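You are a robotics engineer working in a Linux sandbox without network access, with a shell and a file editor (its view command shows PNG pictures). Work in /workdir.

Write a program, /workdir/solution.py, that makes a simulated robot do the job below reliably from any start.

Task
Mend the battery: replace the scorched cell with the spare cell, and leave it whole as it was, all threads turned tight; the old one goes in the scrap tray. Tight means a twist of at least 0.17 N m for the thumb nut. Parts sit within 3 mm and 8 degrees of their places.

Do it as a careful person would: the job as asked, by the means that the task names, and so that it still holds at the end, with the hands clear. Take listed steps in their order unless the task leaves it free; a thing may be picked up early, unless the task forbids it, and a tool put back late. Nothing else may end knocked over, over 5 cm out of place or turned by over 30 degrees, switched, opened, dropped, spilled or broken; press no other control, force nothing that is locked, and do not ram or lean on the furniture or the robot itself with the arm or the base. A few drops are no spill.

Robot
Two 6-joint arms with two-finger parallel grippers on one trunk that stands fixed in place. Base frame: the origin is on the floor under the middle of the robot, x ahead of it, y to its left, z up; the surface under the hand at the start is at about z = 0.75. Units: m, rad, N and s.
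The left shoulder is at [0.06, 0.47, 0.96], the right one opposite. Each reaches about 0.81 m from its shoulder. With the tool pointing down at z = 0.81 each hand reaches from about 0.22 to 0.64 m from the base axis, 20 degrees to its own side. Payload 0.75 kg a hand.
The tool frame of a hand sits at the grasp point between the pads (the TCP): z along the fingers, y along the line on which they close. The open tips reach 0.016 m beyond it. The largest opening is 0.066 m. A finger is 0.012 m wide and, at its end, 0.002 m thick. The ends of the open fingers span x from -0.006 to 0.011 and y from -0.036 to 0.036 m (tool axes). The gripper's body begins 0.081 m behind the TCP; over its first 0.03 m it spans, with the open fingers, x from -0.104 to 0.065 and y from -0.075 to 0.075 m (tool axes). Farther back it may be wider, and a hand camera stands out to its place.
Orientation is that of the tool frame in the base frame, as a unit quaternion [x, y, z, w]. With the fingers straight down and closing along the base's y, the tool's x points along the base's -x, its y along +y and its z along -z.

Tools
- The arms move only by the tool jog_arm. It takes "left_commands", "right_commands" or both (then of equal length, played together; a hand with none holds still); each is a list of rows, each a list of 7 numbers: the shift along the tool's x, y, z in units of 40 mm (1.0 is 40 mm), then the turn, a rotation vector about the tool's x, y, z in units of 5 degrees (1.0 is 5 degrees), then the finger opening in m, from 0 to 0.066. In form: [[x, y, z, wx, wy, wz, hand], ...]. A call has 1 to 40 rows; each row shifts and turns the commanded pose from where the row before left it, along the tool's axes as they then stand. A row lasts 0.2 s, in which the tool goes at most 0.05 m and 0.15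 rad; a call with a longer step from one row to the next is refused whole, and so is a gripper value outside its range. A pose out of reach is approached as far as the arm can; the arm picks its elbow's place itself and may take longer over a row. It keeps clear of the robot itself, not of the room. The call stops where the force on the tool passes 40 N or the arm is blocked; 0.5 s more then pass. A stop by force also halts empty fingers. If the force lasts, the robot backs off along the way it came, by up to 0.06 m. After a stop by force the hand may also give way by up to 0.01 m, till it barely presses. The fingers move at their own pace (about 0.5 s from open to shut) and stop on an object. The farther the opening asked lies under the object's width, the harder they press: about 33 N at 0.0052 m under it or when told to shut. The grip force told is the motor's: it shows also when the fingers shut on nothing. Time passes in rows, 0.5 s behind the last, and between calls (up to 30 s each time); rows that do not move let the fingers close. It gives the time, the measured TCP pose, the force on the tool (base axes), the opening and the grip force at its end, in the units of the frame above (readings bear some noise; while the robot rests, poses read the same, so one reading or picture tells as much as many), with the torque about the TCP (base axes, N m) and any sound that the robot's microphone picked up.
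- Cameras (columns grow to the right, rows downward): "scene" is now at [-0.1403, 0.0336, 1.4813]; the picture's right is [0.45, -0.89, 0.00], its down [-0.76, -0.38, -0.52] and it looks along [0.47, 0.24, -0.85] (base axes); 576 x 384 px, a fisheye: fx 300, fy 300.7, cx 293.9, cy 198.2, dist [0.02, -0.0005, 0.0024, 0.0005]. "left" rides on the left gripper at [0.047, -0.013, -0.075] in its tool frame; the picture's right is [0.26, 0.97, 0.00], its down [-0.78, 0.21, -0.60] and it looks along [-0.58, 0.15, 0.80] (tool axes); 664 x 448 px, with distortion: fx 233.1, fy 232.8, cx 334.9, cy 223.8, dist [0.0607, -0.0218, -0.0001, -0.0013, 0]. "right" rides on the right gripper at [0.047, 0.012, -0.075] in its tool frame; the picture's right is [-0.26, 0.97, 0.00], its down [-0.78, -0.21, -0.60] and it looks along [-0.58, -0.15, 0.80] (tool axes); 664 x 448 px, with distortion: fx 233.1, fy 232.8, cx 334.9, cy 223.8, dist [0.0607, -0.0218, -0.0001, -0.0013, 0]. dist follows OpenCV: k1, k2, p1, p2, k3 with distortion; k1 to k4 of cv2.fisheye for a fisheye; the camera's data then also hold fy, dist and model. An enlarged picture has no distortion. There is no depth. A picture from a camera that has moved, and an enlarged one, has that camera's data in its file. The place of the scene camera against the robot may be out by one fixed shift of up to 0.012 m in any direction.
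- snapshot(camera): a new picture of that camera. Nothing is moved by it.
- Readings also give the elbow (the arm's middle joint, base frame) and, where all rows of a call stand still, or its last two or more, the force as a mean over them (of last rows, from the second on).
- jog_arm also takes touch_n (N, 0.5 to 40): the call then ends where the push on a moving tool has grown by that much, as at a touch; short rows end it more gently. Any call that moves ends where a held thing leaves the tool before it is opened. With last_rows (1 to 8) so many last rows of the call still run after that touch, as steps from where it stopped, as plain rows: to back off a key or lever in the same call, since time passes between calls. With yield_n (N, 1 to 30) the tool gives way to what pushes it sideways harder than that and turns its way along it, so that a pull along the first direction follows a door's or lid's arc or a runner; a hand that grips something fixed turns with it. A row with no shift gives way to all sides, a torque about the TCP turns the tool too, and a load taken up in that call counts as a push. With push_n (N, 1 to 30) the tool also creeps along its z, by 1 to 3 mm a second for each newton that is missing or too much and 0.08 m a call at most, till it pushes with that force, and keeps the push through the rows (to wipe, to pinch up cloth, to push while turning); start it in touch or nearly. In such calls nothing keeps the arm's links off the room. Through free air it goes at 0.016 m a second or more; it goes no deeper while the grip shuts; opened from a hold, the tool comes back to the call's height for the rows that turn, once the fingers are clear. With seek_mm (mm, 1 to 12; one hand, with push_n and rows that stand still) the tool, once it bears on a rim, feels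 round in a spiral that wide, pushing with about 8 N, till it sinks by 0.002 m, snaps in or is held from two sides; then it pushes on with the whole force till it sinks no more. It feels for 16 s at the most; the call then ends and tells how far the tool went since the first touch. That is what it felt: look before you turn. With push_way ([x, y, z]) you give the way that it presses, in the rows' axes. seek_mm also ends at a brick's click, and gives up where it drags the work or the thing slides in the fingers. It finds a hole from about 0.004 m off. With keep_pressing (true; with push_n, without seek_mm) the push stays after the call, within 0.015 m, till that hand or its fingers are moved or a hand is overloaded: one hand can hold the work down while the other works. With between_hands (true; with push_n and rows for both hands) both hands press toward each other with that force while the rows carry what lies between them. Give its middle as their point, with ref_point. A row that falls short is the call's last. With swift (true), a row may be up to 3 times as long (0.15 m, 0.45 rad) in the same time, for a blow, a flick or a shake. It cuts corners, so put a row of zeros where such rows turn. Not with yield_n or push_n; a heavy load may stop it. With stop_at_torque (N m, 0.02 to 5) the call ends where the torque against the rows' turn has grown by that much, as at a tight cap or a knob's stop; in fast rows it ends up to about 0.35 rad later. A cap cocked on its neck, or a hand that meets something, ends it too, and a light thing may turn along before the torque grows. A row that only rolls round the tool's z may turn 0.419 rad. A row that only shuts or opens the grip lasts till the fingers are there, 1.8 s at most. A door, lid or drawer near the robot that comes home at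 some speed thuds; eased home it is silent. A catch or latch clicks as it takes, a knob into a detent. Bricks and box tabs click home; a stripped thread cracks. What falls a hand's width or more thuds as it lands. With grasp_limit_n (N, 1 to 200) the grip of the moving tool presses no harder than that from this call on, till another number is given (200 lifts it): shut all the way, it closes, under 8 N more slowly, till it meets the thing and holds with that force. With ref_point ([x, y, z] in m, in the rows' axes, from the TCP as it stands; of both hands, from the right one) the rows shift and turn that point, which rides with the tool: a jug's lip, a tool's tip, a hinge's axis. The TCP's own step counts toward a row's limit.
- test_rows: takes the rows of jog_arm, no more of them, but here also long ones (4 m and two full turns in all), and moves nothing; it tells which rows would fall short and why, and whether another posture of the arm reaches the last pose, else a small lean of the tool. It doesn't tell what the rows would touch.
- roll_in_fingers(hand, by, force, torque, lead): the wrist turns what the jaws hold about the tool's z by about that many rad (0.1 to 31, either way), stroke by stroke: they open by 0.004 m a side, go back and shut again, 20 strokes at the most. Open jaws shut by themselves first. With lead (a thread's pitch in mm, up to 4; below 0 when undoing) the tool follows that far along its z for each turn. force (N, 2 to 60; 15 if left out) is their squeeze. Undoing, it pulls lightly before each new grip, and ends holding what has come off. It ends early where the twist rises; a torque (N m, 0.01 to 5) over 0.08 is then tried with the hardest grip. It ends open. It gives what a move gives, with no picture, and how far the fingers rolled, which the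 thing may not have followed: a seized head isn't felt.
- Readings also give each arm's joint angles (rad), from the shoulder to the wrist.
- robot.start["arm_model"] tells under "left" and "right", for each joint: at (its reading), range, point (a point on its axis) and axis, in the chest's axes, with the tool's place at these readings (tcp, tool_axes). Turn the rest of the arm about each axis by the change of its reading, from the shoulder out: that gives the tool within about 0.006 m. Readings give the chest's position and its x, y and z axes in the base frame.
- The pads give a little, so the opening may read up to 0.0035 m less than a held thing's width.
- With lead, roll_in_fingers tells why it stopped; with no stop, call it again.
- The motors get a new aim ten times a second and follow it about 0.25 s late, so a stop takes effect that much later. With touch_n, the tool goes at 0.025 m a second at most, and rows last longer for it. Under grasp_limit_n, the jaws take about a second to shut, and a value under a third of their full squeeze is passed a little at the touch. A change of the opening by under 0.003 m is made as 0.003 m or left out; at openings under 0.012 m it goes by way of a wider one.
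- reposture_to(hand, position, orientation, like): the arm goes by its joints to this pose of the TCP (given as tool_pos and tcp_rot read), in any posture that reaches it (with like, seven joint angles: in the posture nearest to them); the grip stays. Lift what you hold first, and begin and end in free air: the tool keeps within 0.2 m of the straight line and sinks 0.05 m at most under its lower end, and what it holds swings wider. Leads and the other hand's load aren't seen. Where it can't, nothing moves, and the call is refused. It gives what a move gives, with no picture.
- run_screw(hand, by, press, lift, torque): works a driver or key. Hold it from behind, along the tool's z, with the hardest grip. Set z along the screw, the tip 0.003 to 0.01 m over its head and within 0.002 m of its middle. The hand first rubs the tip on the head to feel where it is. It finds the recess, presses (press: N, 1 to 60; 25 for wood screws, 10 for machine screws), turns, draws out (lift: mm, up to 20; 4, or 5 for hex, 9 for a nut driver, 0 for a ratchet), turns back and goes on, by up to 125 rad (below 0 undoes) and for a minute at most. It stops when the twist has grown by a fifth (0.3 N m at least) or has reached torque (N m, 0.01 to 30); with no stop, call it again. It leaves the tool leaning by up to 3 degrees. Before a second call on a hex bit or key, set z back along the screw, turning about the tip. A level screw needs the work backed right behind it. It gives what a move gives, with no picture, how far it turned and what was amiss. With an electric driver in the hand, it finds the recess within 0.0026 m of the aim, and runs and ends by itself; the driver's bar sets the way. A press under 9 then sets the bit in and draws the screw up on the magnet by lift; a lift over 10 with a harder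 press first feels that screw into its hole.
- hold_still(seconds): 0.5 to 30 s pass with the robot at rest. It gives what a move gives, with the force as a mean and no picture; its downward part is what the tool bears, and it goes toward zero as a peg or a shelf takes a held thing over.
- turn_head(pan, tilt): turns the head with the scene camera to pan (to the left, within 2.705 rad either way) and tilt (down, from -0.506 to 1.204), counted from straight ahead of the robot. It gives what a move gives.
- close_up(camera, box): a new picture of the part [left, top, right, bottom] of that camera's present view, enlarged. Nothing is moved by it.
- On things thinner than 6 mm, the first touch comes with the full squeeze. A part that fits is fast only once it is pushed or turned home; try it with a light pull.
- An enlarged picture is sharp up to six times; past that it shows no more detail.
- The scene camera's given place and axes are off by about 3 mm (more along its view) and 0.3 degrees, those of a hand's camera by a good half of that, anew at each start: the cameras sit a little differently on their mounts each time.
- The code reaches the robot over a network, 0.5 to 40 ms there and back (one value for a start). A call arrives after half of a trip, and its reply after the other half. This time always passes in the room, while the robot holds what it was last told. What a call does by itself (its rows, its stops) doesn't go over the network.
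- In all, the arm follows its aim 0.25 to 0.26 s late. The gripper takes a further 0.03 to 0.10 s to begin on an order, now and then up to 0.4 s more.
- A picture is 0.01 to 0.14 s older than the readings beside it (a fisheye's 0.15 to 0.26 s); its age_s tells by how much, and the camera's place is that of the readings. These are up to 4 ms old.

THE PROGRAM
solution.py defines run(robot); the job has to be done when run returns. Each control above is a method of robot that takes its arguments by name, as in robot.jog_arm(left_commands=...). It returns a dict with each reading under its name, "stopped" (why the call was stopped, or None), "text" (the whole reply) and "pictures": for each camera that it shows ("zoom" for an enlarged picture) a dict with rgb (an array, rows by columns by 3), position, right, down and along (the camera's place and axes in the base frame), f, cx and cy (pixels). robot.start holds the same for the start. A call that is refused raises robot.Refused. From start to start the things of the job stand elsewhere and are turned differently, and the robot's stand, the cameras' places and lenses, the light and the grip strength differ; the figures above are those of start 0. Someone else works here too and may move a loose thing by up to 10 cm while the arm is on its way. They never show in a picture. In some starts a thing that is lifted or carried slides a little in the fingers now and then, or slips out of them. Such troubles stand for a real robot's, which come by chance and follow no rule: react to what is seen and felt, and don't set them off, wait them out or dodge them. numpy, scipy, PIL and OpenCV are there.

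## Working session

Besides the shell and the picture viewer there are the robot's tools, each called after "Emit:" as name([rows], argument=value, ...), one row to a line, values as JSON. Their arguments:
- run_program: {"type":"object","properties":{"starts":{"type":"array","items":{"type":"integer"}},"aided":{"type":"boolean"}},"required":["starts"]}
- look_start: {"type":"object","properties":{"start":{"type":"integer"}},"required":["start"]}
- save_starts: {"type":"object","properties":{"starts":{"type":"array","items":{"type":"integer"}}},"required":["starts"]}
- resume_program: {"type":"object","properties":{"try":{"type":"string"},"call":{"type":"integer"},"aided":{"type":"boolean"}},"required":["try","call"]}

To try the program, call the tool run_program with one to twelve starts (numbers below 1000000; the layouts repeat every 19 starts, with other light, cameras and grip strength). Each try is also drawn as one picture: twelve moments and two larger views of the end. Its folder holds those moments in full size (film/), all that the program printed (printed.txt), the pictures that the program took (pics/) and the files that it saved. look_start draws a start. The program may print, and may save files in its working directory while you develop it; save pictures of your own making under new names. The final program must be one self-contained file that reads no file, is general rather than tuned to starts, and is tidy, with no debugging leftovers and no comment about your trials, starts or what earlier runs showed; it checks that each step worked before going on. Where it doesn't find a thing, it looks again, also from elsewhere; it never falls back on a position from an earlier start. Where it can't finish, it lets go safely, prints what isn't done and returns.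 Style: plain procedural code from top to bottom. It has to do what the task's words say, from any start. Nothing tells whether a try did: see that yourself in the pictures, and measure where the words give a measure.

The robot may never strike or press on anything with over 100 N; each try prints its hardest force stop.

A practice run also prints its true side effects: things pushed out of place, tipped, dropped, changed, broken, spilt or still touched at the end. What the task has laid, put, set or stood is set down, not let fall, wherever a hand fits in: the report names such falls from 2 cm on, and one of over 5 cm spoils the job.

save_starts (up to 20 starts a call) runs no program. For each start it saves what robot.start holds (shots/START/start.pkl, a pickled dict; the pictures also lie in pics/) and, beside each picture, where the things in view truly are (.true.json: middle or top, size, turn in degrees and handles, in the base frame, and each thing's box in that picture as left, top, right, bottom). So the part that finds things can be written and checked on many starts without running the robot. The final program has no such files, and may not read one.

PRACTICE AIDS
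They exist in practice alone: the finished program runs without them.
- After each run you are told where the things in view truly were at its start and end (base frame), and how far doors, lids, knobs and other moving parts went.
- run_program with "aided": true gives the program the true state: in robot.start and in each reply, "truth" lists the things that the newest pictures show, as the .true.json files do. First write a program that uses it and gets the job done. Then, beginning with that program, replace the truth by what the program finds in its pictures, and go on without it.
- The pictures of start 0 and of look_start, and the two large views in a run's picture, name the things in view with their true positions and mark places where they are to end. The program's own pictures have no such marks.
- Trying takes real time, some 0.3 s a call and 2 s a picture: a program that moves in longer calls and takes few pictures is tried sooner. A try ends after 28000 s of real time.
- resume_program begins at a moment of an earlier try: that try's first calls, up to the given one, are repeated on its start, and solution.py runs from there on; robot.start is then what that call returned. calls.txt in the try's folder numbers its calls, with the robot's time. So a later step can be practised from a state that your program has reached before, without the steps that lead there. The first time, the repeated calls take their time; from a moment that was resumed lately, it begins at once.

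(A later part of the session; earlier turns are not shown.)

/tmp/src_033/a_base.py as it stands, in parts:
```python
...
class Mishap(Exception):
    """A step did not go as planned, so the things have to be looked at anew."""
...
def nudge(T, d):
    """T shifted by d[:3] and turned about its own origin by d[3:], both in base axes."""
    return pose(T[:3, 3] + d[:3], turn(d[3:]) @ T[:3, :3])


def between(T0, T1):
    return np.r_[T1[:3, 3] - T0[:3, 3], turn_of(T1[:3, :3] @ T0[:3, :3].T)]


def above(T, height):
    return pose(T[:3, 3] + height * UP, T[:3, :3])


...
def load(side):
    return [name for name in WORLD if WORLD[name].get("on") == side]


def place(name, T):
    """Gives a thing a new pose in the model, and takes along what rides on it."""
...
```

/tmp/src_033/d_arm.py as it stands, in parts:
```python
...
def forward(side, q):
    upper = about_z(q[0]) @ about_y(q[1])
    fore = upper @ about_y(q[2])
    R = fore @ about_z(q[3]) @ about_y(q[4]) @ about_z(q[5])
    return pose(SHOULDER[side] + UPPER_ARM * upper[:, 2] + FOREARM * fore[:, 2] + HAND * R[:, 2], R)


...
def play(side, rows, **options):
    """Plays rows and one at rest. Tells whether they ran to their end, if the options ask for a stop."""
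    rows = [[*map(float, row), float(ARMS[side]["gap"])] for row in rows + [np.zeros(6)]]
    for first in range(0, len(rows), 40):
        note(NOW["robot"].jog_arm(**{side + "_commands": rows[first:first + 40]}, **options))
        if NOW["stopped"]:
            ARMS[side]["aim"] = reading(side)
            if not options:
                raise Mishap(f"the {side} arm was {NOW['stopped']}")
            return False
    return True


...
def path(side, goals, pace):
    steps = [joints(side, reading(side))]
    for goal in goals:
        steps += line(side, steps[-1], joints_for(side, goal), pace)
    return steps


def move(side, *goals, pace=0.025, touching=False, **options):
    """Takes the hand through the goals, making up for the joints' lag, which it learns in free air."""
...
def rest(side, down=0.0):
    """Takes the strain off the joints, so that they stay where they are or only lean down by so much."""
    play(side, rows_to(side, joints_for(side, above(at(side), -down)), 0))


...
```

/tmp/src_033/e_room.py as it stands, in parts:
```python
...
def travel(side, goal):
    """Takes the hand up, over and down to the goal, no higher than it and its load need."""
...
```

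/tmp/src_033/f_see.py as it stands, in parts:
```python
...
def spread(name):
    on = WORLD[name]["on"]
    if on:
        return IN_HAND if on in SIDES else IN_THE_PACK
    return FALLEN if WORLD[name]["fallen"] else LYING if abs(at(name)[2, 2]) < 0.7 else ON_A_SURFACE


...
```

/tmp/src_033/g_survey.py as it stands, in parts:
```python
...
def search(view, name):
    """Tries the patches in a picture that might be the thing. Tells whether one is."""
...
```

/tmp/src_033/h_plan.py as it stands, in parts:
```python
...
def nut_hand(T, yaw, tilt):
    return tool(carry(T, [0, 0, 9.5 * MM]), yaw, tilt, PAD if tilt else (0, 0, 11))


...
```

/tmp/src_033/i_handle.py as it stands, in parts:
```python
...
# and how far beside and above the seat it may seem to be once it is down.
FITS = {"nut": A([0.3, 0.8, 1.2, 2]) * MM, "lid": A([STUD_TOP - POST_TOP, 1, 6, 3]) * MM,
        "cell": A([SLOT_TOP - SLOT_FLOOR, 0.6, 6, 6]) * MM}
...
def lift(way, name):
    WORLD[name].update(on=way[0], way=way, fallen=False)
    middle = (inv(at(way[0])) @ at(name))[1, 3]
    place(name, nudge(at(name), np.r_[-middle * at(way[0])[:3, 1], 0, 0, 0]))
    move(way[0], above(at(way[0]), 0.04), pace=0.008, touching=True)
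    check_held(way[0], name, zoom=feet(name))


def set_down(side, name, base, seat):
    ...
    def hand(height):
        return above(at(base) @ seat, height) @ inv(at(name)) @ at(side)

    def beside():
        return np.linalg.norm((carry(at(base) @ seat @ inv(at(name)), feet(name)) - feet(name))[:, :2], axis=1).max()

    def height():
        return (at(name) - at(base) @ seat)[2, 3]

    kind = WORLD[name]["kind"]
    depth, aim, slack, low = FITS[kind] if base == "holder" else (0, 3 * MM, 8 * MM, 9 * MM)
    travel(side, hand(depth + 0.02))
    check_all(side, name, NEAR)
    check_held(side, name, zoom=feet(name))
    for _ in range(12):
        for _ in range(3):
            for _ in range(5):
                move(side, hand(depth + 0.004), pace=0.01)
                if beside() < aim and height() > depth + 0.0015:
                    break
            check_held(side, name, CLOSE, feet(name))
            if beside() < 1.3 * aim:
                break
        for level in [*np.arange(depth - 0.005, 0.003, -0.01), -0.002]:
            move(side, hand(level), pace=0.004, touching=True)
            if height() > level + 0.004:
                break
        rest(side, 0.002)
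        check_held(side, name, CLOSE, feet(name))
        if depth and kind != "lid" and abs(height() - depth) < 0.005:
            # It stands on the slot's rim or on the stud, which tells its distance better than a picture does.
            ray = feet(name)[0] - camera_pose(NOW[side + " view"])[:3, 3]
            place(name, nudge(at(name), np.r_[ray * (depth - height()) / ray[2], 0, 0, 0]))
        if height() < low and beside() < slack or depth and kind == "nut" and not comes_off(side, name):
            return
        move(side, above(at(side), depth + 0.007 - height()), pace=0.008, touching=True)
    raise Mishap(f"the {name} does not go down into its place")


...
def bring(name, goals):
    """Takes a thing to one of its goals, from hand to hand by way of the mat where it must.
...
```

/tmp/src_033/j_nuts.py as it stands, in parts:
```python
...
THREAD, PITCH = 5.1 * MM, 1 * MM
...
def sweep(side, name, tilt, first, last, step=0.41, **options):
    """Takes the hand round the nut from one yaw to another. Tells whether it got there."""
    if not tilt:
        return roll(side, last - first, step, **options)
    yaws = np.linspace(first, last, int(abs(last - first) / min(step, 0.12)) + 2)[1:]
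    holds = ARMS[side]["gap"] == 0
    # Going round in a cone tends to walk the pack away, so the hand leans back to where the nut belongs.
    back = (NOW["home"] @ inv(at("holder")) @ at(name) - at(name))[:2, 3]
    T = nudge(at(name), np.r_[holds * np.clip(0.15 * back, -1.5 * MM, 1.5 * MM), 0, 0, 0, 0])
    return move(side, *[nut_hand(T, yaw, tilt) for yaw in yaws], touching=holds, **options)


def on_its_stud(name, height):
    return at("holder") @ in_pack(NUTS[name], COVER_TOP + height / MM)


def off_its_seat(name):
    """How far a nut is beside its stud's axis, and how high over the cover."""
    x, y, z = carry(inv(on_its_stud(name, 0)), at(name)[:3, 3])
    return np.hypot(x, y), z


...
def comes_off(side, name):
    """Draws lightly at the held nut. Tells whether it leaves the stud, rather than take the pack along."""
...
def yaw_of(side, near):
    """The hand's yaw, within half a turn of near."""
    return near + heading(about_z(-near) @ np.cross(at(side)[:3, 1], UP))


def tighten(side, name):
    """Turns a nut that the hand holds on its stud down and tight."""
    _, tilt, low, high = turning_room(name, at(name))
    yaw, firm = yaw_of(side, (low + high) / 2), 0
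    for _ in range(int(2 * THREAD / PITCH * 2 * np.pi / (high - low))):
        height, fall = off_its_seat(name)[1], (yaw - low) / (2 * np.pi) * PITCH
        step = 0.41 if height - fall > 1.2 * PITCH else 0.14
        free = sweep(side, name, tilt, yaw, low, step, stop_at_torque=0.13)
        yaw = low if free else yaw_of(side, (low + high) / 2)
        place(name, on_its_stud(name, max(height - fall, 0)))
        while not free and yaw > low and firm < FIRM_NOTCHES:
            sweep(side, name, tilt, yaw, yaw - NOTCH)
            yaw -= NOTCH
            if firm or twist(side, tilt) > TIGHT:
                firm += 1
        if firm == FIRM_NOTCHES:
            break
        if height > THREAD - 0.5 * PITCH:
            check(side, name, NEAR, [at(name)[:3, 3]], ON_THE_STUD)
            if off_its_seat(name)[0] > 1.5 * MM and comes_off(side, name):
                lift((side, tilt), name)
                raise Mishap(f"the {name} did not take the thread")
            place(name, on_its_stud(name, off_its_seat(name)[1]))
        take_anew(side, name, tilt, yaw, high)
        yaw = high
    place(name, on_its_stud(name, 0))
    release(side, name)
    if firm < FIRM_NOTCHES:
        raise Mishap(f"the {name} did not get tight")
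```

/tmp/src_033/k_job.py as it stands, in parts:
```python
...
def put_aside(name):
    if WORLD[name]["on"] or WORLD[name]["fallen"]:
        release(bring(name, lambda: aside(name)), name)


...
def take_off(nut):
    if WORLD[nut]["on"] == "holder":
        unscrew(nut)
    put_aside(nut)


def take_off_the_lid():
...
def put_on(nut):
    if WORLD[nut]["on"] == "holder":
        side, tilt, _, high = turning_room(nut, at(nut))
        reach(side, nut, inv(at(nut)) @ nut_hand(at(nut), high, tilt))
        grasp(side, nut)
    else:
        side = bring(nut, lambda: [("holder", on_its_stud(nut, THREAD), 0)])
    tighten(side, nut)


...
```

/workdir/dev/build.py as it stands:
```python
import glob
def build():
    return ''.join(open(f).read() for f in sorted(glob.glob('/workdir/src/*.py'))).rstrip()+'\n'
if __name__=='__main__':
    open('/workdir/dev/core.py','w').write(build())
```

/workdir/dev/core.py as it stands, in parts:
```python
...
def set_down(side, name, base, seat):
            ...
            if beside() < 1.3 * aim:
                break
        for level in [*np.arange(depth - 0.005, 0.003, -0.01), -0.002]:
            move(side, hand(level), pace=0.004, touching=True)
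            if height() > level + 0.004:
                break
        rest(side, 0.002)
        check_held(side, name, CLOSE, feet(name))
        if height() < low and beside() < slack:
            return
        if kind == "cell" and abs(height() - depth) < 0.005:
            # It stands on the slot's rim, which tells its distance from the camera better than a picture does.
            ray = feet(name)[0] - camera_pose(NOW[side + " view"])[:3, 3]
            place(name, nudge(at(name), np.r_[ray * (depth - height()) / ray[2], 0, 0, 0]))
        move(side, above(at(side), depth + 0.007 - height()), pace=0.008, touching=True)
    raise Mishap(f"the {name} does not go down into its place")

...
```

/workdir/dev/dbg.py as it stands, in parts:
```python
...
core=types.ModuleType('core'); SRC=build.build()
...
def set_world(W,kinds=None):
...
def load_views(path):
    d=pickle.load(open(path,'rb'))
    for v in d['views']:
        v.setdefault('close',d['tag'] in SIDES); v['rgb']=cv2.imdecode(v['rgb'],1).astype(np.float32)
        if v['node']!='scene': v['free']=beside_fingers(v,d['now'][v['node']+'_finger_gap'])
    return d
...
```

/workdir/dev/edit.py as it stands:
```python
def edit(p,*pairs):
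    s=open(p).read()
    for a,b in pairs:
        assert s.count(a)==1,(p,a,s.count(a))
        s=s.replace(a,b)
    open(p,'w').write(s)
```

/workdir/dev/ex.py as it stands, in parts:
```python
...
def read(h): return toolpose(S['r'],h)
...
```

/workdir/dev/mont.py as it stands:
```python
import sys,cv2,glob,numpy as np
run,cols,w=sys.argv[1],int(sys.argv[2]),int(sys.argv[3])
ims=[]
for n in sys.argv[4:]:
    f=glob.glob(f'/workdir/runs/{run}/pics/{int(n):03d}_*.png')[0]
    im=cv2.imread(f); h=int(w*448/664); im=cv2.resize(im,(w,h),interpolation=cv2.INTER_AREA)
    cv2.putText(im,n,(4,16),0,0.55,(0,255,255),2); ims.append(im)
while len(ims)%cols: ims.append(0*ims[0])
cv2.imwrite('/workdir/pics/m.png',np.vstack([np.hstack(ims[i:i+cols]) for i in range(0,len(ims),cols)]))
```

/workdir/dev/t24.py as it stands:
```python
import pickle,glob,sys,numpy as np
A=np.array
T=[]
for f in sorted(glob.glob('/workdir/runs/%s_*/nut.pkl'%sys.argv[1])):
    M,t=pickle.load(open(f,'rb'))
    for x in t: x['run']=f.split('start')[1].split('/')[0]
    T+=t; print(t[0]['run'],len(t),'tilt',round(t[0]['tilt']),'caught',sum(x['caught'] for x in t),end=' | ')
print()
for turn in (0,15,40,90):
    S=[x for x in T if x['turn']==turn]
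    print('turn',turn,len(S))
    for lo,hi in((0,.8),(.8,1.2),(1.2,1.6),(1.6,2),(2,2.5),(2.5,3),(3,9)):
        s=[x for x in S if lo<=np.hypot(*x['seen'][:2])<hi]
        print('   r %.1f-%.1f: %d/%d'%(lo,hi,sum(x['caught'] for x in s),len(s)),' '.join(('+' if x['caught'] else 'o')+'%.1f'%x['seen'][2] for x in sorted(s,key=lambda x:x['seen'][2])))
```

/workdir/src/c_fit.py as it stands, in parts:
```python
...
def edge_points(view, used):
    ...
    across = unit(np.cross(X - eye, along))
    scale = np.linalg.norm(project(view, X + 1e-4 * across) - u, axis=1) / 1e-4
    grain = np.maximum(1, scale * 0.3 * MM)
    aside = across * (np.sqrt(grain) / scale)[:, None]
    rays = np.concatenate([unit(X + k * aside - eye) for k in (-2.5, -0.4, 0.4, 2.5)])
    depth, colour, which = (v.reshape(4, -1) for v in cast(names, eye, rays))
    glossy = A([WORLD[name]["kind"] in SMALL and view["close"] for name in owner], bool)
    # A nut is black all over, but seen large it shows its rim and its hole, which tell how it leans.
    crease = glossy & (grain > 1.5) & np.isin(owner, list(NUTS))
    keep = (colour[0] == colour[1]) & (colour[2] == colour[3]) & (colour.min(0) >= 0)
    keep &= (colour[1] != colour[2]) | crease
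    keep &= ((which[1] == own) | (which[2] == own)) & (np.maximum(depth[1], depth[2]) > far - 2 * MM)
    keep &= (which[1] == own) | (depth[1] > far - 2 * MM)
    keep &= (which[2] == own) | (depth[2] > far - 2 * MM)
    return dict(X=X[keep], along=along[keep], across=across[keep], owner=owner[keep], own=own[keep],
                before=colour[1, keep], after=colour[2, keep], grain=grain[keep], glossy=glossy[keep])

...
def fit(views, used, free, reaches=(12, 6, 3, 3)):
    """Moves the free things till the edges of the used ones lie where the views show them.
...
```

```bash
cd /workdir && cat >> dev/t24.py <<'EOF'
print('centred by hover offset, per level')
for lv in (0,-2,-4):
    print(lv,*['%.1f-%.1f: %d/%d'%(lo,hi,sum(np.hypot(*x['seen'][:2])<1.2 for x in s),len(s)) for lo,hi in((0,1),(1,1.5),(1.5,2),(2,2.5),(2.5,5)) for s in [[x for x in T if x['level']==lv and lo<=np.hypot(*x['hover'][:2])<hi]]])
print('centred+turned: caught by level/lean')
C=[x for x in T if np.hypot(*x['seen'][:2])<1.2 and x['turn']]
for turn in (15,40):
  print(turn,*['%d/%d: %d/%d'%(lv,le,sum(x['caught'] for x in s),len(s)) for lv in(0,-2,-4) for le in(0,2) for s in [[x for x in C if x['level']==lv and x['lean']==le and x['turn']==turn]]])
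print('centred, not caught'); f=lambda v:' '.join('%5.1f'%a for a in v)
for x in C:
    if not x['caught'] and x['turn']>15: print(x['run'],'tilt %d lv %d lean %d turn %d'%(x['tilt'],x['level'],x['lean'],x['turn']),'| seen',f(x['seen']),'| after',f(x['after']))
print('off'); 
for x in T:
    if np.hypot(*x['seen'][:2])>1.2 and (np.hypot(*x['hover'][:2])<1.9 or x['caught']): print(x['run'],'tilt %d lv %d lean %d turn %d'%(x['tilt'],x['level'],x['lean'],x['turn']),'hover',f(x['hover'][:3]),'| touch',f(x['touch'][:3]),'| seen',f(x['seen']),'| after',f(x.get('after',[])[:3]),x['caught'])
print('swing change per trial: centred / off')
D=[(np.hypot(*a['seen'][:2])<1.2,a['caught'],b['hover'][4]-a['hover'][4]) for a,b in zip(T,T[1:]) if a['run']==b['run']]
for k in(1,0): d=np.abs([x[2] for x in D if x[0]==k]); print(k,np.round(np.percentile(d,[50,90,100]),1))
a=A([x['after'] for x in C if x['caught']]); print('after caught r',np.round(np.percentile(np.hypot(a[:,0],a[:,1]),[50,90,100]),2),'z',np.round(np.percentile(a[:,2],[0,10,50,90,100]),2))
EOF
python dev/t24.py 034 | sed -n '/centred by hover/,$p'; grep -c SWUNG runs/034*/out.txt | tr '\n' ' '; tail -22 runs/034_start206/out.txt | grep -v '^ *File\|^    ' | cut -c1-230 | head -14
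```

```text
centred by hover offset, per level
0 0.0-1.0: 23/23 1.0-1.5: 17/17 1.5-2.0: 7/7 2.0-2.5: 11/16 2.5-5.0: 5/10
-2 0.0-1.0: 32/33 1.0-1.5: 26/29 1.5-2.0: 17/22 2.0-2.5: 14/19 2.5-5.0: 6/17
-4 0.0-1.0: 15/16 1.0-1.5: 11/12 1.5-2.0: 11/12 2.0-2.5: 3/6 2.5-5.0: 4/6
centred+turned: caught by level/lean
15 0/0: 9/9 0/2: 9/11 -2/0: 9/11 -2/2: 12/13 -4/0: 3/6 -4/2: 1/3
40 0/0: 12/15 0/2: 10/12 -2/0: 22/23 -2/2: 24/25 -4/0: 11/11 -4/2: 11/11
centred, not caught
205 tilt 0 lv 0 lean 0 turn 40 | seen   0.3   0.2   1.2   2.7   2.4 | after  -0.2  -0.1   1.4   2.8   2.5
211 tilt -20 lv 0 lean 0 turn 40 | seen   0.3   0.3   0.5   5.1 -32.5 | after  -0.2   1.7   1.0   9.1 -29.8
29 tilt 0 lv -2 lean 2 turn 40 | seen   0.6  -0.2   1.0   5.6   7.0 | after   0.3  -0.1   1.1   7.0   7.5
29 tilt 0 lv 0 lean 0 turn 40 | seen   0.1   0.0   0.2   0.2  -0.1 | after  -0.3   0.5   0.4   0.6  -0.2
40 tilt -20 lv -2 lean 0 turn 40 | seen   0.4   0.3  -0.2   0.7 -19.7 | after  -0.7   0.2   2.2   0.5 -20.3
43 tilt -14 lv 0 lean 2 turn 40 | seen  -0.1   0.2   1.4   0.5 -16.0 | after  -0.7   0.1   2.6   1.4 -15.2
46 tilt 0 lv 0 lean 2 turn 40 | seen   0.2   0.2   1.4   1.6   4.6 | after   0.2  -0.4   1.6   4.8   2.2
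off
203 tilt 0 lv -2 lean 2 turn 15 hover   0.2  -0.6   2.9 | touch   1.3  -2.8   1.1 | seen   1.3  -3.0   1.2   0.4  -3.8 | after   2.6  -3.3   1.6 False
206 tilt 0 lv -2 lean 2 turn 0 hover   0.5  -1.0   5.2 | touch   1.2  -3.7   0.9 | seen   0.9  -4.1   1.0   0.9  -2.0 | after  False
211 tilt -20 lv -2 lean 2 turn 15 hover   1.1  -0.3   4.0 | touch   2.9   0.1   1.3 | seen   2.9   0.2   1.7   0.3 -20.3 | after   4.4   1.9   1.9 False
36 tilt -29 lv -2 lean 2 turn 40 hover   1.5  -0.8   3.3 | touch   3.1  -0.9   0.9 | seen   4.0  -0.6   1.0   1.0 -29.8 | after   4.5   0.9   1.5 False
36 tilt -29 lv -2 lean 0 turn 40 hover   1.7   1.6   4.5 | touch   3.0   1.6   1.2 | seen   3.0   1.8   0.9   0.9 -30.0 | after  -0.1   0.2   0.5 True
36 tilt -29 lv -2 lean 0 turn 40 hover   0.9   1.1   4.5 | touch   2.8   2.1   0.9 | seen   2.8   2.1   0.9   0.6 -30.1 | after  -0.4   0.2   1.2 True
36 tilt -29 lv -2 lean 2 turn 40 hover   1.5   0.9   4.7 | touch   1.8   1.2   1.4 | seen   2.5   0.9   1.3   0.4 -31.0 | after  -1.4  -0.2   1.0 True
40 tilt -20 lv -4 lean 2 turn 40 hover  -0.2  -1.9   4.3 | touch   2.6  -1.9   1.0 | seen   3.0  -2.3   1.1   0.7 -20.1 | after   3.5   0.8   1.2 False
40 tilt -20 lv -2 lean 2 turn 0 hover   1.6  -0.6   5.4 | touch   3.7  -0.7   0.7 | seen   4.5  -0.9   1.1   0.8 -20.0 | after  False
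40 tilt -20 lv 0 lean 2 turn 40 hover   1.3  -2.3   4.3 | touch   0.9  -1.8   0.6 | seen   1.3  -2.4   0.8   0.7 -19.7 | after  -0.5   0.2   0.7 True
40 tilt -20 lv -2 lean 2 turn 40 hover  -1.1  -1.5   4.1 | touch   2.1  -1.4   1.2 | seen   3.4  -1.6   1.0   1.2 -19.7 | after  -0.4   0.2   0.7 True
43 tilt -14 lv -4 lean 0 turn 40 hover   0.5   0.4   6.8 | touch   2.7   0.3   1.2 | seen   5.0   0.2   3.4   2.4 -13.8 | after   3.3   4.4   5.2 False
43 tilt -14 lv -4 lean 2 turn 0 hover  -1.2   0.2   3.6 | touch  -0.9   0.7   1.8 | seen  -1.4  -0.3   2.0   1.8 -15.3 | after  False
74 tilt -29 lv 0 lean 2 turn 40 hover  -1.2   2.9   4.5 | touch   0.1   3.2   1.4 | seen   0.9   3.2   1.2   0.7 -29.3 | after  -0.7   0.2   1.0 True
swing change per trial: centred / off
1 [ 0.3  1.4 26.1]
0 [0.3 1.  7.4]
after caught r [0.41 0.81 2.18] z [-0.48  0.06  0.5   0.88  1.79]
runs/034_start203/out.txt:0 runs/034_start205/out.txt:0 runs/034_start206/out.txt:0 runs/034_start211/out.txt:1 runs/034_start29/out.txt:1 runs/034_start36/out.txt:0 runs/034_start40/out.txt:0 runs/034_start43/out.txt:0 runs/034_start46/out.txt:0 runs/034_start74/out.txt:0  476  442.5 look#124 right d [-0.9 -0.5 -0.1 -0.1 -0.2 -0.2] holder[-0.5 -0.2  0.  -0.   0.  -0.3] Nblack[-1.4  0.1  0.  -0.2 -0.3 -0.1] tray[ 0.8 -3.9 -0.  -0.  -0.  -0.2] | mat 74/84 holder 164/164 board 19/43 cover 54/57 Nred 6
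 477  444.6 sweep 0 102 -> 12 miss [-1.8 -1.7  1.3  2.2 -0.4  0.7] F [-9.  -1.3 -3. ] Tz -0.09 gap 21.9 h 5.4 pack (442.7 -172.7 756.0 | z-axis az 91 pol 0.0, x az -0.6) 
 479  444.6 look#125 right d [-3.6 -1.5 -1.7  0.1 -2.8  1.3] holder[-0.8 -0.7  0.  -0.   0.   1.2] | mat 29/29 holder 425/506 cover 19/20 Nblack 91/91
 479  444.6 COMES_OFF right nut on the black post
 480  446.5   move right 1 miss [-3.8 -0.4 -7.2 -0.4  1.   0.2] F [ -1.6   0.8 -15. ] Tz -0.06 gap 21.6 {'pace': 0.004, 'touching': True}
 481  446.5   guess#126 holder True (441.3 -174.7 755.1 | z-axis az 163 pol 1.5, x az 0.8) holder 351/492 first 0/0 second 0/0 third 0/0 fourth 0/0 board 0/0 cover 12/12 Nred 0/0 TRIED 362/504 364/504
 482  447.6   move right 1 miss [-0.9 -1.7 -1.2 -0.2  0.2 -0.2] F [-4.5 -2.2 -1.6] Tz -0.03 gap 21.6 {'touching': True}
 482  447.6 TRIAL {'name': 'nut on the black post', 'tilt': np.float64(0.0), 'aim': [np.float64(0.15), np.float64(0.55)], 'hover': [np.float64(1.42), np.float64(0.38), np.float64(4.0), np.float64(0.2), np.float64(-2.3)], 'level': 
 483  449.9 sweep 0 12 -> 192 miss [-2.4 -1.8  2.4  2.6 -4.1  1.2] F [5.9 3.5 1.7] Tz 0.08 gap 21.4 h 5.1 pack (442.0 -173.4 756.0 | z-axis az 92 pol 0.0, x az 0.6) 
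 485  449.9 look#127 right d [12.5 -0.6 -1.7  0.   7.5 -1.3] holder[ 3.5 -2.4 -0.  -0.  -0.   0. ] Nblack[ 4.5  3.6 -3.6 -0.4  0.1  0. ] | mat 101/142 holder 114/114 board 90/96 cover 52/66 Nred 22/28 Nblack 34/101
 485  449.9 Traceback (most recent call last):
core.Mishap: the nut on the black post is not where it was thought to be

 485  449.9 END real 1192 cpu 80
```

```bash
cd /workdir && export OMP_NUM_THREADS=1 && cat > dev/t25.py <<'EOF'
import pickle,glob,sys,numpy as np
A=np.array; DEG=np.pi/180
np.set_printoptions(precision=2,suppress=True,linewidth=200)
for f in sorted(glob.glob('/workdir/runs/034_*/nut.pkl')):
    M,t=pickle.load(open(f,'rb'))
    k0=[i for i,m in enumerate(M) if m['tag']=='touch']
    # the free moves just before each touch
    F=[M[i-j] for i in k0 for j in (1,2,3) if M[i-j]['info'] and M[i-j]['tag'] is None]
    s=''
    for j in (0,1,2,4):
        d=A([(m['q1']-m['q0'])[j] for m in F])/DEG; off=A([(m['cmd']-m['q1'])[j] for m in F])/DEG
        p,n=off[d>0.05],off[d<-0.05]
        g=lambda v:'%5.2f~%.2f(%2d)'%(np.median(v),1.48*np.median(abs(v-np.median(v))),len(v)) if len(v) else '      -       '
        s+=' |j%d +%s -%s'%(j,g(p),g(n))
    q=F[0]['q1']; out=.30594*np.sin(q[1])+.3*np.sin(q[1]+q[2])
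    print(f.split('start')[1][:3],'out %.2f model j1 %.2f %.2f el %3d'%(out,-(3*out-.85)+.35+1.75*out,-(3*out-.85)-.35-1.75*out,q[2]/DEG),s)
M,t=pickle.load(open('/workdir/runs/034_start36/nut.pkl','rb'))
k0=[i for i,m in enumerate(M) if m['tag']=='touch']
for i in range(k0[8]-4,k0[8]+2):
    m=M[i]; side,q,way,lag,bias=m['info']; print(m['tag'],'want',(q-m['q0'])[:5]/DEG,'way',way[:5],'cmd-q1',(m['cmd']-m['q1'])[:5]/DEG,'err',(m['q1']-q)[:5]/DEG)
EOF
python dev/t25.py
```

```text
203 out 0.38 model j1 0.72 -1.33 el  97  |j0 + 0.42~0.12(24) - 0.05~0.13(85) |j1 + 0.79~0.19(119) --1.13~0.09(18) |j2 + 0.40~0.18(95) --0.43~0.10(35) |j4 + 0.13~0.29(28) --0.18~0.18(129)
205 out 0.36 model j1 0.75 -1.22 el 102  |j0 + 0.10~0.06(51) --0.05~0.13(49) |j1 + 0.83~0.22(124) --0.72~0.61(14) |j2 + 0.35~0.17(103) --0.09~0.43(20) |j4 +-0.10~0.35(33) --0.31~0.29(132)
206 out 0.45 model j1 0.63 -1.65 el  79  |j0 + 0.16~0.14(31) --0.02~0.12(31) |j1 + 0.42~0.18(69) --1.48~0.13(32) |j2 + 0.33~0.30(63) --0.28~0.47(31) |j4 + 0.26~0.23(21) --0.13~0.30(89)
211 out 0.51 model j1 0.57 -1.91 el  62  |j0 + 0.04~0.12(34) --0.18~0.08(38) |j1 +-0.22~0.34(91) --2.79~0.33(28) |j2 + 2.26~0.75(102) - 1.44~0.88(30) |j4 +-1.30~0.36(27) --1.64~0.50(117)
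29/ out 0.48 model j1 0.60 -1.80 el  70  |j0 +-0.05~0.07(28) --0.32~0.09(41) |j1 + 0.66~0.09(135) --1.68~0.12(21) |j2 + 0.48~0.25(115) --0.23~0.19(34) |j4 +-0.09~0.11(28) --0.53~0.28(135)
36/ out 0.51 model j1 0.56 -1.94 el  60  |j0 + 0.15~0.14(27) --0.18~0.12(37) |j1 + 0.59~0.22(63) --2.04~0.24(14) |j2 + 0.30~0.44(56) --0.29~0.28(33) |j4 +-0.22~0.31(32) --0.38~0.27(70)
40/ out 0.51 model j1 0.56 -1.93 el  61  |j0 + 0.01~0.12(25) --0.18~0.14(42) |j1 + 0.87~0.16(70) --1.69~0.22(41) |j2 + 0.69~0.41(99) - 0.02~0.25(27) |j4 +-0.74~0.29(26) --0.83~0.28(97)
43/ out 0.53 model j1 0.53 -2.03 el  52  |j0 +-0.13~0.15(16) --0.38~0.10(48) |j1 + 0.73~0.22(92) --1.67~0.26(41) |j2 +-0.27~0.41(86) --0.51~0.50(38) |j4 + 0.10~0.30(33) --0.04~0.41(110)
46/ out 0.50 model j1 0.57 -1.89 el  63  |j0 + 0.21~0.10(65) --0.08~0.09(27) |j1 + 0.77~0.14(108) --1.38~0.59(19) |j2 + 0.54~0.27(99) --0.10~0.40(53) |j4 +-0.02~0.28(51) --0.33~0.22(112)
74/ out 0.53 model j1 0.54 -2.02 el  54  |j0 +-0.01~0.22(33) --0.29~0.13(24) |j1 + 0.11~0.21(63) --2.43~0.26(32) |j2 +-0.39~0.33(86) --0.87~0.53(18) |j4 +-0.15~0.48(21) --0.25~0.19(97)
touch want [ 0.   -0.47 -0.67 -0.29  1.01] way [ 0. -1. -1. -1.  1.] cmd-q1 [-0.07 -1.74 -0.75 -0.08  0.66] err [-0.01 -0.65  0.91  0.4  -0.94]
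None want [  8.75  -7.69  14.73 -32.2  -21.03] way [ 1. -1.  1. -1. -1.] cmd-q1 [ 0.1  -1.91 -0.08  0.11  0.34] err [-0.05 -0.31  0.84  0.22 -0.96]
None want [ 0.    0.54 -0.47  0.32  0.43] way [ 0.03  1.   -1.    1.    1.  ] cmd-q1 [-0.09  0.66 -0.6   0.53  0.38] err [ 0.03 -0.24  0.43 -0.1  -0.27]
None want [-0.03  0.6  -0.12  0.06 -0.39] way [-0.32  1.   -1.    0.57 -1.  ] cmd-q1 [-0.15  0.63 -0.42  0.37  0.09] err [ 0.03 -0.12  0.07  0.06 -0.21]
touch want [-0.03  0.61  0.31 -0.12 -0.66] way [-0.33  1.    1.   -1.   -1.  ] cmd-q1 [-0.14  0.79  0.19 -0.14 -0.32] err [ 0.   -0.24  0.03  0.39  0.28]
touch want [ 0.    0.16  0.12 -0.02 -0.28] way [0. 0. 0. 0. 0.] cmd-q1 [-0.12 -0.53  0.06  0.46 -0.21] err [ 0.03 -0.16 -0.14 -0.11  0.33]
```

```bash
cd /workdir && export OMP_NUM_THREADS=1 && cat > dev/t26.py <<'EOF'
import sys; sys.path.insert(0,'/workdir/dev')
from dbg import *
import glob
np.set_printoptions(precision=2)
R=[]
for f in sorted(glob.glob('/workdir/runs/034_*/nut.pkl')):
    M,t=pickle.load(open(f,'rb'))
    k0=[i for i,m in enumerate(M) if m['tag']=='touch'][::2]
    rows=[]
    for i in k0:
        j=i-1
        while M[j]['n']<2 and np.linalg.norm(between(forward(M[j]['side'],M[j]['q0']),forward(M[j]['side'],M[j]['q1']))[:3])<0.009 and M[j]['tag'] is None: j-=1
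        # j is the long move; j+1 -> 9 mm, j+2 -> 4.3 mm
        if j+2>=i: continue
        a,b=M[j+1],M[j+2]; s=a['side']
        Fw=lambda q:forward(s,q)
        ea=between(Fw(a['info'][1]),Fw(a['q1']))[:3]/MM; eb=between(Fw(b['info'][1]),Fw(b['q1']))[:3]/MM
        rel=(between(Fw(b['q0']),Fw(b['q1']))-between(Fw(a['cmd']),Fw(b['cmd'])))[:3]/MM
        dj=((b['cmd']-b['q1'])-(a['cmd']-a['q1']))/DEG; same=(a['info'][2]*b['info'][2]>0.9)
        rows.append(np.r_[np.hypot(*ea[:2]),np.hypot(*eb[:2]),eb[2],np.where(same,dj,np.nan)])
    r=A(rows); R.append(r)
    print(f.split('start')[1][:3],len(r),'lateral err 1st %.2f 2nd %.2f (max %.1f) z %.2f~%.2f'%(np.median(r[:,0]),np.median(r[:,1]),r[:,1].max(),r[:,2].mean(),r[:,2].std()),'same-way offset change rms',np.sqrt(np.nanmean(r[:,3:8]**2,0)),'share same',np.mean(np.isfinite(r[:,3:8]),0))
M,t=pickle.load(open('/workdir/runs/034_start40/nut.pkl','rb'))
k0=[i for i,m in enumerate(M) if m['tag']=='touch'][::2]
for k in (3,4,5):
  for i in range(k0[k]-4,k0[k]+2):
    m=M[i]
    if not m['info']: continue
    side,q,way,lag,bias=m['info']; print(str(m['tag'])[:1],'want',(q-m['q0'])[:5]/DEG,'cmd-q1',(m['cmd']-m['q1'])[:5]/DEG,'err',(m['q1']-q)[:5]/DEG,between(forward(side,q),forward(side,m['q1']))[:3]/MM)
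EOF
python dev/t26.py 2>&1 | grep -v Warn | sed 's/  */ /g'
```

```text
 print(f.split('start')[1][:3],len(r),'lateral err 1st %.2f 2nd %.2f (max %.1f) z %.2f~%.2f'%(np.median(r[:,0]),np.median(r[:,1]),r[:,1].max(),r[:,2].mean(),r[:,2].std()),'same-way offset change rms',np.sqrt(np.nanmean(r[:,3:8]**2,0)),'share same',np.mean(np.isfinite(r[:,3:8]),0))
203 19 lateral err 1st 1.26 2nd 0.85 (max 1.7) z 0.36~0.71 same-way offset change rms [0.18 0.15 0.2 0.26 0.17] share same [0.47 0.95 0.58 0.42 0.68]
205 14 lateral err 1st 0.93 2nd 0.66 (max 1.4) z 0.56~0.80 same-way offset change rms [0.11 0.1 0.14 0.26 0.18] share same [0.21 0.86 0.14 0.14 0.86]
206 13 lateral err 1st 1.18 2nd 0.63 (max 1.9) z 0.40~0.97 same-way offset change rms [0.08 0.22 0.29 0.19 0.19] share same [0.08 0.46 0.38 0.23 0.38]
211 13 lateral err 1st 0.88 2nd 0.75 (max 1.2) z 0.44~0.80 same-way offset change rms [0.07 0.14 0.19 0.31 0.28] share same [0.31 0.54 0.69 0.54 0.77]
29/ 8 lateral err 1st 0.70 2nd 0.46 (max 0.6) z 0.43~0.71 same-way offset change rms [ nan 0.12 0.14 0.06 0.2 ] share same [0. 0.62 0.5 0.25 0.62]
36/ 12 lateral err 1st 1.37 2nd 0.88 (max 1.9) z 0.60~0.64 same-way offset change rms [0.11 0.14 0.35 0.23 0.38] share same [0.58 0.5 0.67 0.75 0.5 ]
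40/ 19 lateral err 1st 0.76 2nd 0.84 (max 1.4) z 0.12~0.97 same-way offset change rms [0.02 0.08 0.31 0.28 0.23] share same [0.05 0.42 0.74 0.47 0.53]
43/ 8 lateral err 1st 0.80 2nd 0.60 (max 1.4) z -0.47~0.92 same-way offset change rms [0.05 0.2 nan 0.25 0.18] share same [0.5 0.5 0. 0.5 0.25]
46/ 15 lateral err 1st 1.32 2nd 0.74 (max 1.5) z 0.26~0.90 same-way offset change rms [0.12 0.17 0.23 0.22 0.26] share same [0.27 0.67 0.6 0.33 0.6 ]
74/ 3 lateral err 1st 1.40 2nd 1.05 (max 1.4) z 0.15~0.58 same-way offset change rms [0.18 nan 0.29 0.49 0.52] share same [0.67 0. 0.67 1. 1. ]
t want [ 2.45 0.88 -1.63 -8.76 1.91] cmd-q1 [ 0.15 1.17 -0.15 -0.25 -0.55] err [-0.11 -0. -0.02 0.46 0.13] [-0.28 0.34 -0.19]
t want [ 0. -0.57 -0.58 0.1 1.14] cmd-q1 [ 0.03 -1.91 -0.25 0.31 -0.72] err [-0.13 0.58 0.08 0.1 0.3 ] [-2.43 0.86 -6.7 ]
t want [ 0.13 -0.01 0.5 -0.2 -1.45] cmd-q1 [ 0.09 -0.02 0.23 -0.02 -1.21] err [-0.05 -0.16 0.2 0.23 0.45] [-1.6 1.6 -0.2]
t want [ -8.6 12.25 -22.57 26.8 25.37] cmd-q1 [-0.19 1.5 -0.87 0.25 -0.21] err [-0.04 -0.39 0.71 0.16 -0.21] [-0.8 1.3 0.35]
t want [ 0. -0.39 -0.8 -0.09 1.12] cmd-q1 [-0.09 -2.03 0.59 0.21 -1.11] err [-0.01 0.47 -0.76 0. 0.69] [ 0.09 0.04 -0.7 ]
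t want [ 0. -0.34 -0.89 -0.08 1.16] cmd-q1 [-0.07 -1.45 -0.82 0.15 -0.05] err [-0.03 -0.13 0.65 0.08 -0.37] [-0.71 0.83 -2.1 ]
t want [ 0. -0.34 -0.89 -0.08 1.16] cmd-q1 [-0.07 -1.45 -0.82 0.15 -0.05] err [-0.03 -0.13 0.65 0.08 -0.37] [-0.71 0.83 -2.1 ]
N want [ 6.79 -12.96 24.1 -20.04 -28.8 ] cmd-q1 [ 0.16 -1.82 1.06 -0.15 -1.4 ] err [-0.13 0.51 -0.63 0.36 0.64] [-0.07 -0.45 -2.11]
N want [-0.22 -0.08 0.62 0.82 -0.45] cmd-q1 [-0.12 -1.27 0.61 0.27 -0.97] err [-0.06 -0.03 0.07 -0.01 -0.05] [-0.55 -0.32 0. ]
N want [ 0.06 0.37 0.27 0.02 -0.63] cmd-q1 [ 0.13 1.13 0.3 0.15 -0.67] err [-0.07 -0.14 0.35 0.04 -0.33] [-0.79 -0.04 -0.3 ]
t want [ 0.07 0.46 -0.06 -0.02 -0.28] cmd-q1 [ 0.08 1.01 0.25 0.18 -1.3 ] err [ 0.02 0.02 -0.21 -0.05 0.44] [-0.23 0.33 0.51]
t want [-0. 0. -0. 0. 0.] cmd-q1 [-0.01 -0.13 0.03 0.25 -0.42] err [ 0.02 -0.08 0.18 -0.1 -0.27] [ 0. -0.1 -0. ]
N want [-0.22 -0.08 0.62 0.82 -0.45] cmd-q1 [-0.12 -1.27 0.61 0.27 -0.97] err [-0.06 -0.03 0.07 -0.01 -0.05] [-0.55 -0.32 0. ]
N want [ 0.06 0.37 0.27 0.02 -0.63] cmd-q1 [ 0.13 1.13 0.3 0.15 -0.67] err [-0.07 -0.14 0.35 0.04 -0.33] [-0.79 -0.04 -0.3 ]
t want [ 0.07 0.46 -0.06 -0.02 -0.28] cmd-q1 [ 0.08 1.01 0.25 0.18 -1.3 ] err [ 0.02 0.02 -0.21 -0.05 0.44] [-0.23 0.33 0.51]
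t want [-0. 0. -0. 0. 0.] cmd-q1 [-0.01 -0.13 0.03 0.25 -0.42] err [ 0.02 -0.08 0.18 -0.1 -0.27] [ 0. -0.1 -0. ]
t want [ 2.41 0.51 -0.82 -8.63 1.14] cmd-q1 [ 0.2 1.16 -0.18 0.01 -0.56] err [-0.07 -0.13 0.09 0.04 0.04] [-0.73 -0.1 0.67]
t want [ 0. -0.58 -0.57 0.12 1.14] cmd-q1 [ 0.01 -2.05 -0.58 0.43 0.41] err [-0. 0.59 0.49 -0.18 -0.93] [-0.32 0.04 -7.81]
```

```bash
cd /workdir && python dev/mont.py 033_start211 3 480 683 688 694 699 700 707 714 721 732; python - <<'EOF'
import json,numpy as np
for n in (683,688,694,699,700,707,714,721,725,728,732):
    d=json.load(open('/workdir/runs/033_start211/pics/%03d_left.json'%n)); print(n,np.round(d['position'],3),np.round(d['along'],2))
EOF
```

```text
683 [0.478 0.099 0.922] [-0.29 -0.8  -0.52]
688 [0.478 0.098 0.973] [-0.28 -0.81 -0.52]
694 [0.478 0.098 0.975] [-0.28 -0.81 -0.51]
699 [0.418 0.02  0.971] [ 0.34  0.24 -0.91]
700 [0.418 0.02  0.971] [ 0.34  0.24 -0.91]
707 [0.426 0.031 0.96 ] [ 0.22  0.19 -0.96]
714 [0.425 0.031 0.958] [ 0.2   0.2  -0.96]
721 [0.423 0.033 0.951] [ 0.19  0.21 -0.96]
725 [0.423 0.034 0.949] [ 0.18  0.22 -0.96]
728 [0.42  0.037 0.95 ] [ 0.15  0.25 -0.96]
732 [0.483 0.108 0.908] [-0.31 -0.78 -0.55]
```

View /workdir/pics/m.png

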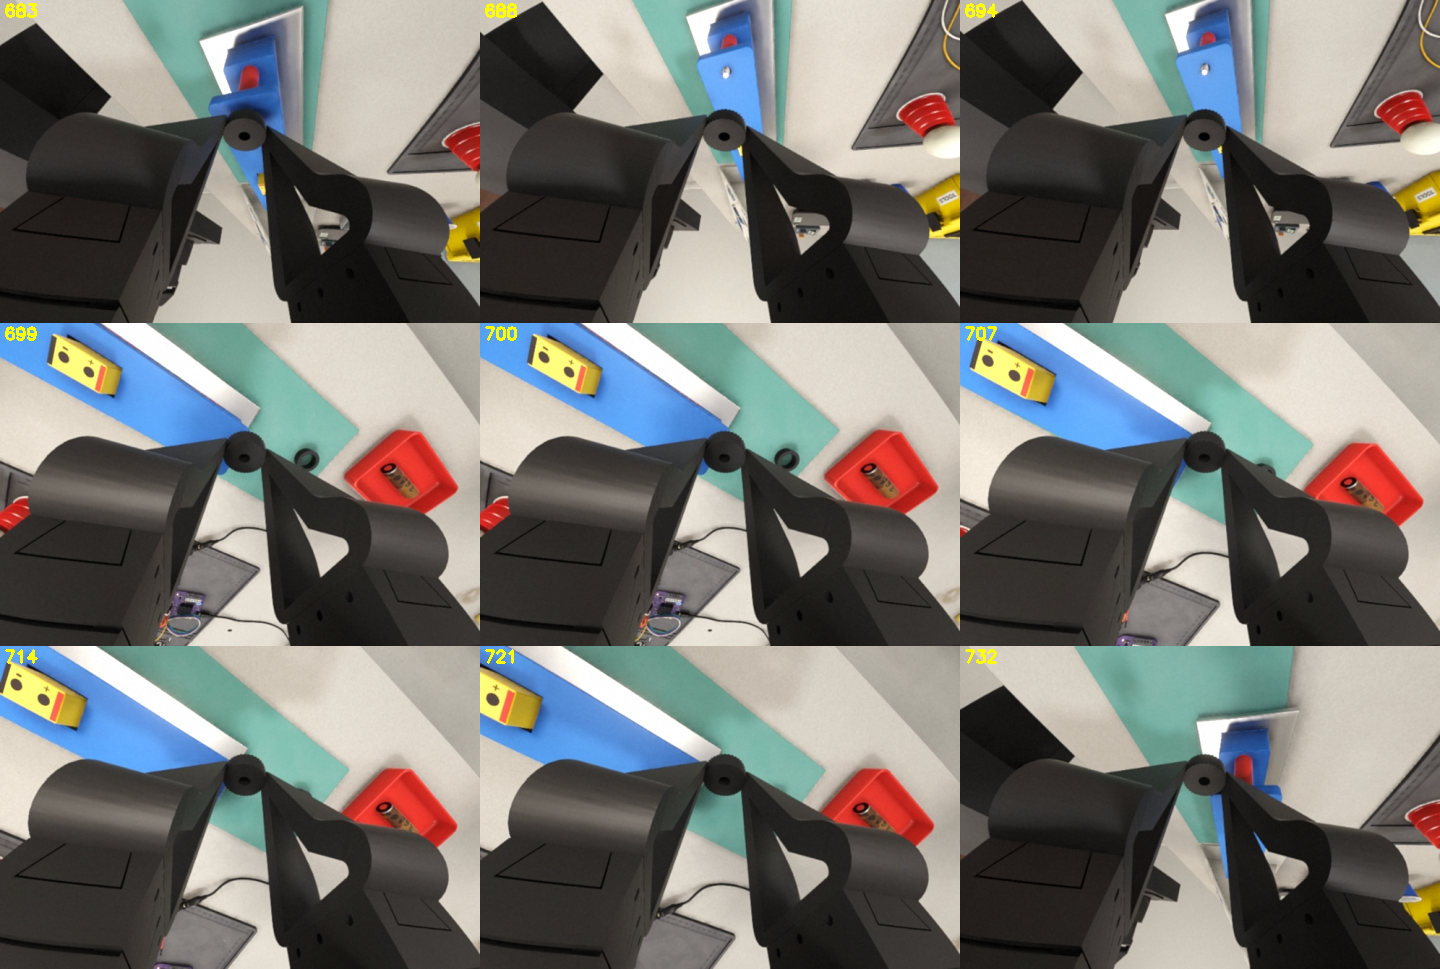

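```bash
cd /workdir && export OMP_NUM_THREADS=1 && grep -h STOPPED runs/03[2-4]*/out.txt runs/028*/out.txt | sed 's/.*STOPPED//; s/[0-9.]\+/N/g' | sort | uniq -c; grep -h ROOM runs/028*/out.txt | grep -v '\[ *0\.' | sed 's/.*post//' | sort | uniq | awk 'NR%4==0' | tr '\n' ' '
python - <<'EOF'
exec(open('dev/edit.py').read())
edit('src/c_fit.py',('''crease = glossy & (grain > 1.5) & np.isin(owner, list(NUTS))''','''crease = glossy & np.isin(owner, list(NUTS)) & (scale * MM > 2) & (view["node"] in ARMS)'''))
edit('src/i_handle.py',('''"nut": A([0.3, 0.8, 1.2, 2]) * MM''','''"nut": A([1.1, 0.8, 1.6, 1.5]) * MM'''),
('''    travel(side, hand(depth + 0.02))
''','''    # A stud draws a nut to its middle only if that comes down on it gently.
    levels = [0] if depth and kind == "nut" else np.arange(depth - 0.005, 0.003, -0.01)
    travel(side, hand(depth + 0.02))
'''),
('''for level in [*np.arange(depth - 0.005, 0.003, -0.01), -0.002]:''','''for level in [*levels, -0.002]:'''),
('''        if depth and kind != "lid" and abs(height() - depth) < 0.005:
            # It stands on the slot's rim or on the stud, which tells its distance better than a picture does.''','''        if depth and kind == "cell" and abs(height() - depth) < 0.005:
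            # It stands on the slot's rim, which tells its distance better than a picture does.'''),
('''if height() < low and beside() < slack or depth and kind == "nut" and not comes_off(side, name):''','''if height() < low and beside() < slack:'''))
EOF
cat > dev/t27.py <<'EOF'
import sys,re,glob; sys.path.insert(0,'/workdir/dev')
from dbg import *
# found ratios of nuts in all hand looks, plain picture only
out=[]
for r in sorted(glob.glob('/workdir/runs/028_*')+glob.glob('/workdir/runs/034_*')):
    L=open(r+'/out.txt').read().split('\n')
    ns=[int(m.group(1)) for l in L for m in [re.search(r'look#(\d+).*\| .*N(red|black) [2-9]\d/',l)] if m]
    for n in ns[::max(1,len(ns)//14)]:
        d=load_views(r+'/ov/%03d.pkl'%n); set_world(d['world']); side=d['tag']
        name=min(NUTS,key=lambda m:np.linalg.norm(at(m)[:3,3]-at(side)[:3,3]))
        if np.linalg.norm(at(name)[:3,3]-at(side)[:3,3])>0.08: continue
        c=core.fit(d['views'][:1],[name],{name:core.spread(name)},NEAR)[name]
        out.append((c[0]/max(1,c[1]),c[1],r[14:],n,WORLD[name]['on']))
out.sort(); print(len(out),np.round(np.percentile([o[0] for o in out],[1,5,50]),2)); [print('%.2f'%o[0],*o[1:]) for o in out[:6]]
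EOF
python dev/t27.py
```

```text
     50  jog_arm stopped in row N (left hand): the force on the tool passed its limit at N N (the readings are from after the stop); the commanded pose is now the measured one
      1  jog_arm stopped in row N (left hand): the held thing left the tool; the commanded pose is now the measured one
      5  jog_arm stopped in row N (left hand): the torque grew by the amount asked; the commanded pose is now the measured one
      3  jog_arm stopped in row N (right hand): the held thing left the tool; the commanded pose is now the measured one
     19  jog_arm stopped in row N (right hand): the torque grew by the amount asked; the commanded pose is now the measured one
 left [ -20.  -120.9   23.1]  right [-20.  -16.7 115.3]  right [-25.  -16.2 115.8]  right [-30.  -8. 100.] 278 [0.8 0.9 1. ]
0.28 32 034_start206 127 holder
0.59 56 028_start40 87 None
0.69 59 028_start48 155 None
0.81 26 034_start74 83 holder
0.82 28 034_start43 37 left
0.86 35 034_start36 39 holder
```

```bash
cd /workdir && export OMP_NUM_THREADS=1 && python - <<'EOF'
exec(open('dev/edit.py').read())
edit('src/d_arm.py',('''    """Plays rows and one at rest. Tells whether they ran to their end, if the options ask for a stop."""''','''    """Plays rows and one at rest. Tells whether they ran to their end, rather than into a stop at a torque."""'''),
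('''            if not options:
''','''            if "torque grew" not in NOW["stopped"]:
'''))
edit('src/j_nuts.py',('''    T = nudge(at(name), np.r_[holds * np.clip(0.15 * back, -1.5 * MM, 1.5 * MM), 0, 0, 0, 0])
''','''    down = 1.5 * MM * (last < first)  # a loose nut must stay on its stud to take the thread
    T = nudge(at(name), holds * np.r_[np.clip(0.15 * back, -1.5 * MM, 1.5 * MM), -down, 0, 0, 0])
'''),
('''    yaw, firm = yaw_of(side, (low + high) / 2), 0
''','''    yaw, firm = yaw_of(side, (low + high) / 2), 0
    if np.linalg.norm(between(at(side), nut_hand(at(name), yaw, tilt))[3:]) > 6 * DEG and comes_off(side, name):
        lift((side, tilt), name)
        raise Mishap(f"the {name} has swung in the fingers")
'''),
('''            if off_its_seat(name)[0] > 1.5 * MM and comes_off(side, name):
                lift((side, tilt), name)
                raise Mishap(f"the {name} did not take the thread")
            place(name, on_its_stud(name, off_its_seat(name)[1]))
''','''            beside, height = off_its_seat(name)
            if max(beside, height - THREAD) > 1.3 * MM and comes_off(side, name):
                lift((side, tilt), name)
                raise Mishap(f"the {name} did not take the thread")
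            place(name, on_its_stud(name, min(height, THREAD)))
'''))
edit('src/k_job.py',('''    else:
        side = bring(nut, lambda''','''    else:
        put_aside(nut)
        side = bring(nut, lambda'''))
edit('src/i_handle.py',('''    move(way[0], above(at(way[0]), 0.04), pace=0.008, touching=True)
''','''    move(way[0], above(at(way[0]), 0.04), pace=0.008, touching=True)
'''))
EOF
python dev/mont.py 033_start201 4 330 $(ls runs/033_start201/pics | grep png | awk -F_ '$1>215 && $1<300 {print $1+0}' | head -0) 2>/dev/null; for r in 201 208; do ls runs/033_start$r/pics | grep png | sed 's/.png//; s/_right/r/; s/_zoom/z/; s/_left/l/; s/_scene/S/' | tr '\n' ' ' | grep -o '\([0-9]*[rlz] \)\{6\}[0-9]*S' | tr '\n' '|'; echo; done
```

```text
231z 234r 235z 236z 240r 241z 243S|275r 276z 279r 280z 283r 284z 286S|
342z 345r 346z 347z 350r 351z 353S|484z 490r 491z 494r 495z 497r 499S|
```

```bash
cd /workdir && python dev/mont.py 033_start201 4 330 275 279 283 284 && cp pics/m.png /tmp/a.png && python dev/mont.py 033_start208 4 330 494 497 500 501 && python -c "
import cv2,numpy as np
cv2.imwrite('/workdir/pics/m.png',np.vstack([cv2.imread('/tmp/a.png'),cv2.imread('/workdir/pics/m.png')]))"; ls runs/033_start208/pics | grep png | sed 's/.png//; s/_right/r/; s/_zoom/z/; s/_left/l/; s/_scene/S/' | awk '$1+0>494 && $1+0<520' | tr '\n' ' '
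```

```text
495z 497r 499S 500z 501z 502z 503z 504z 506r 508r 510r 511z 519r 
```

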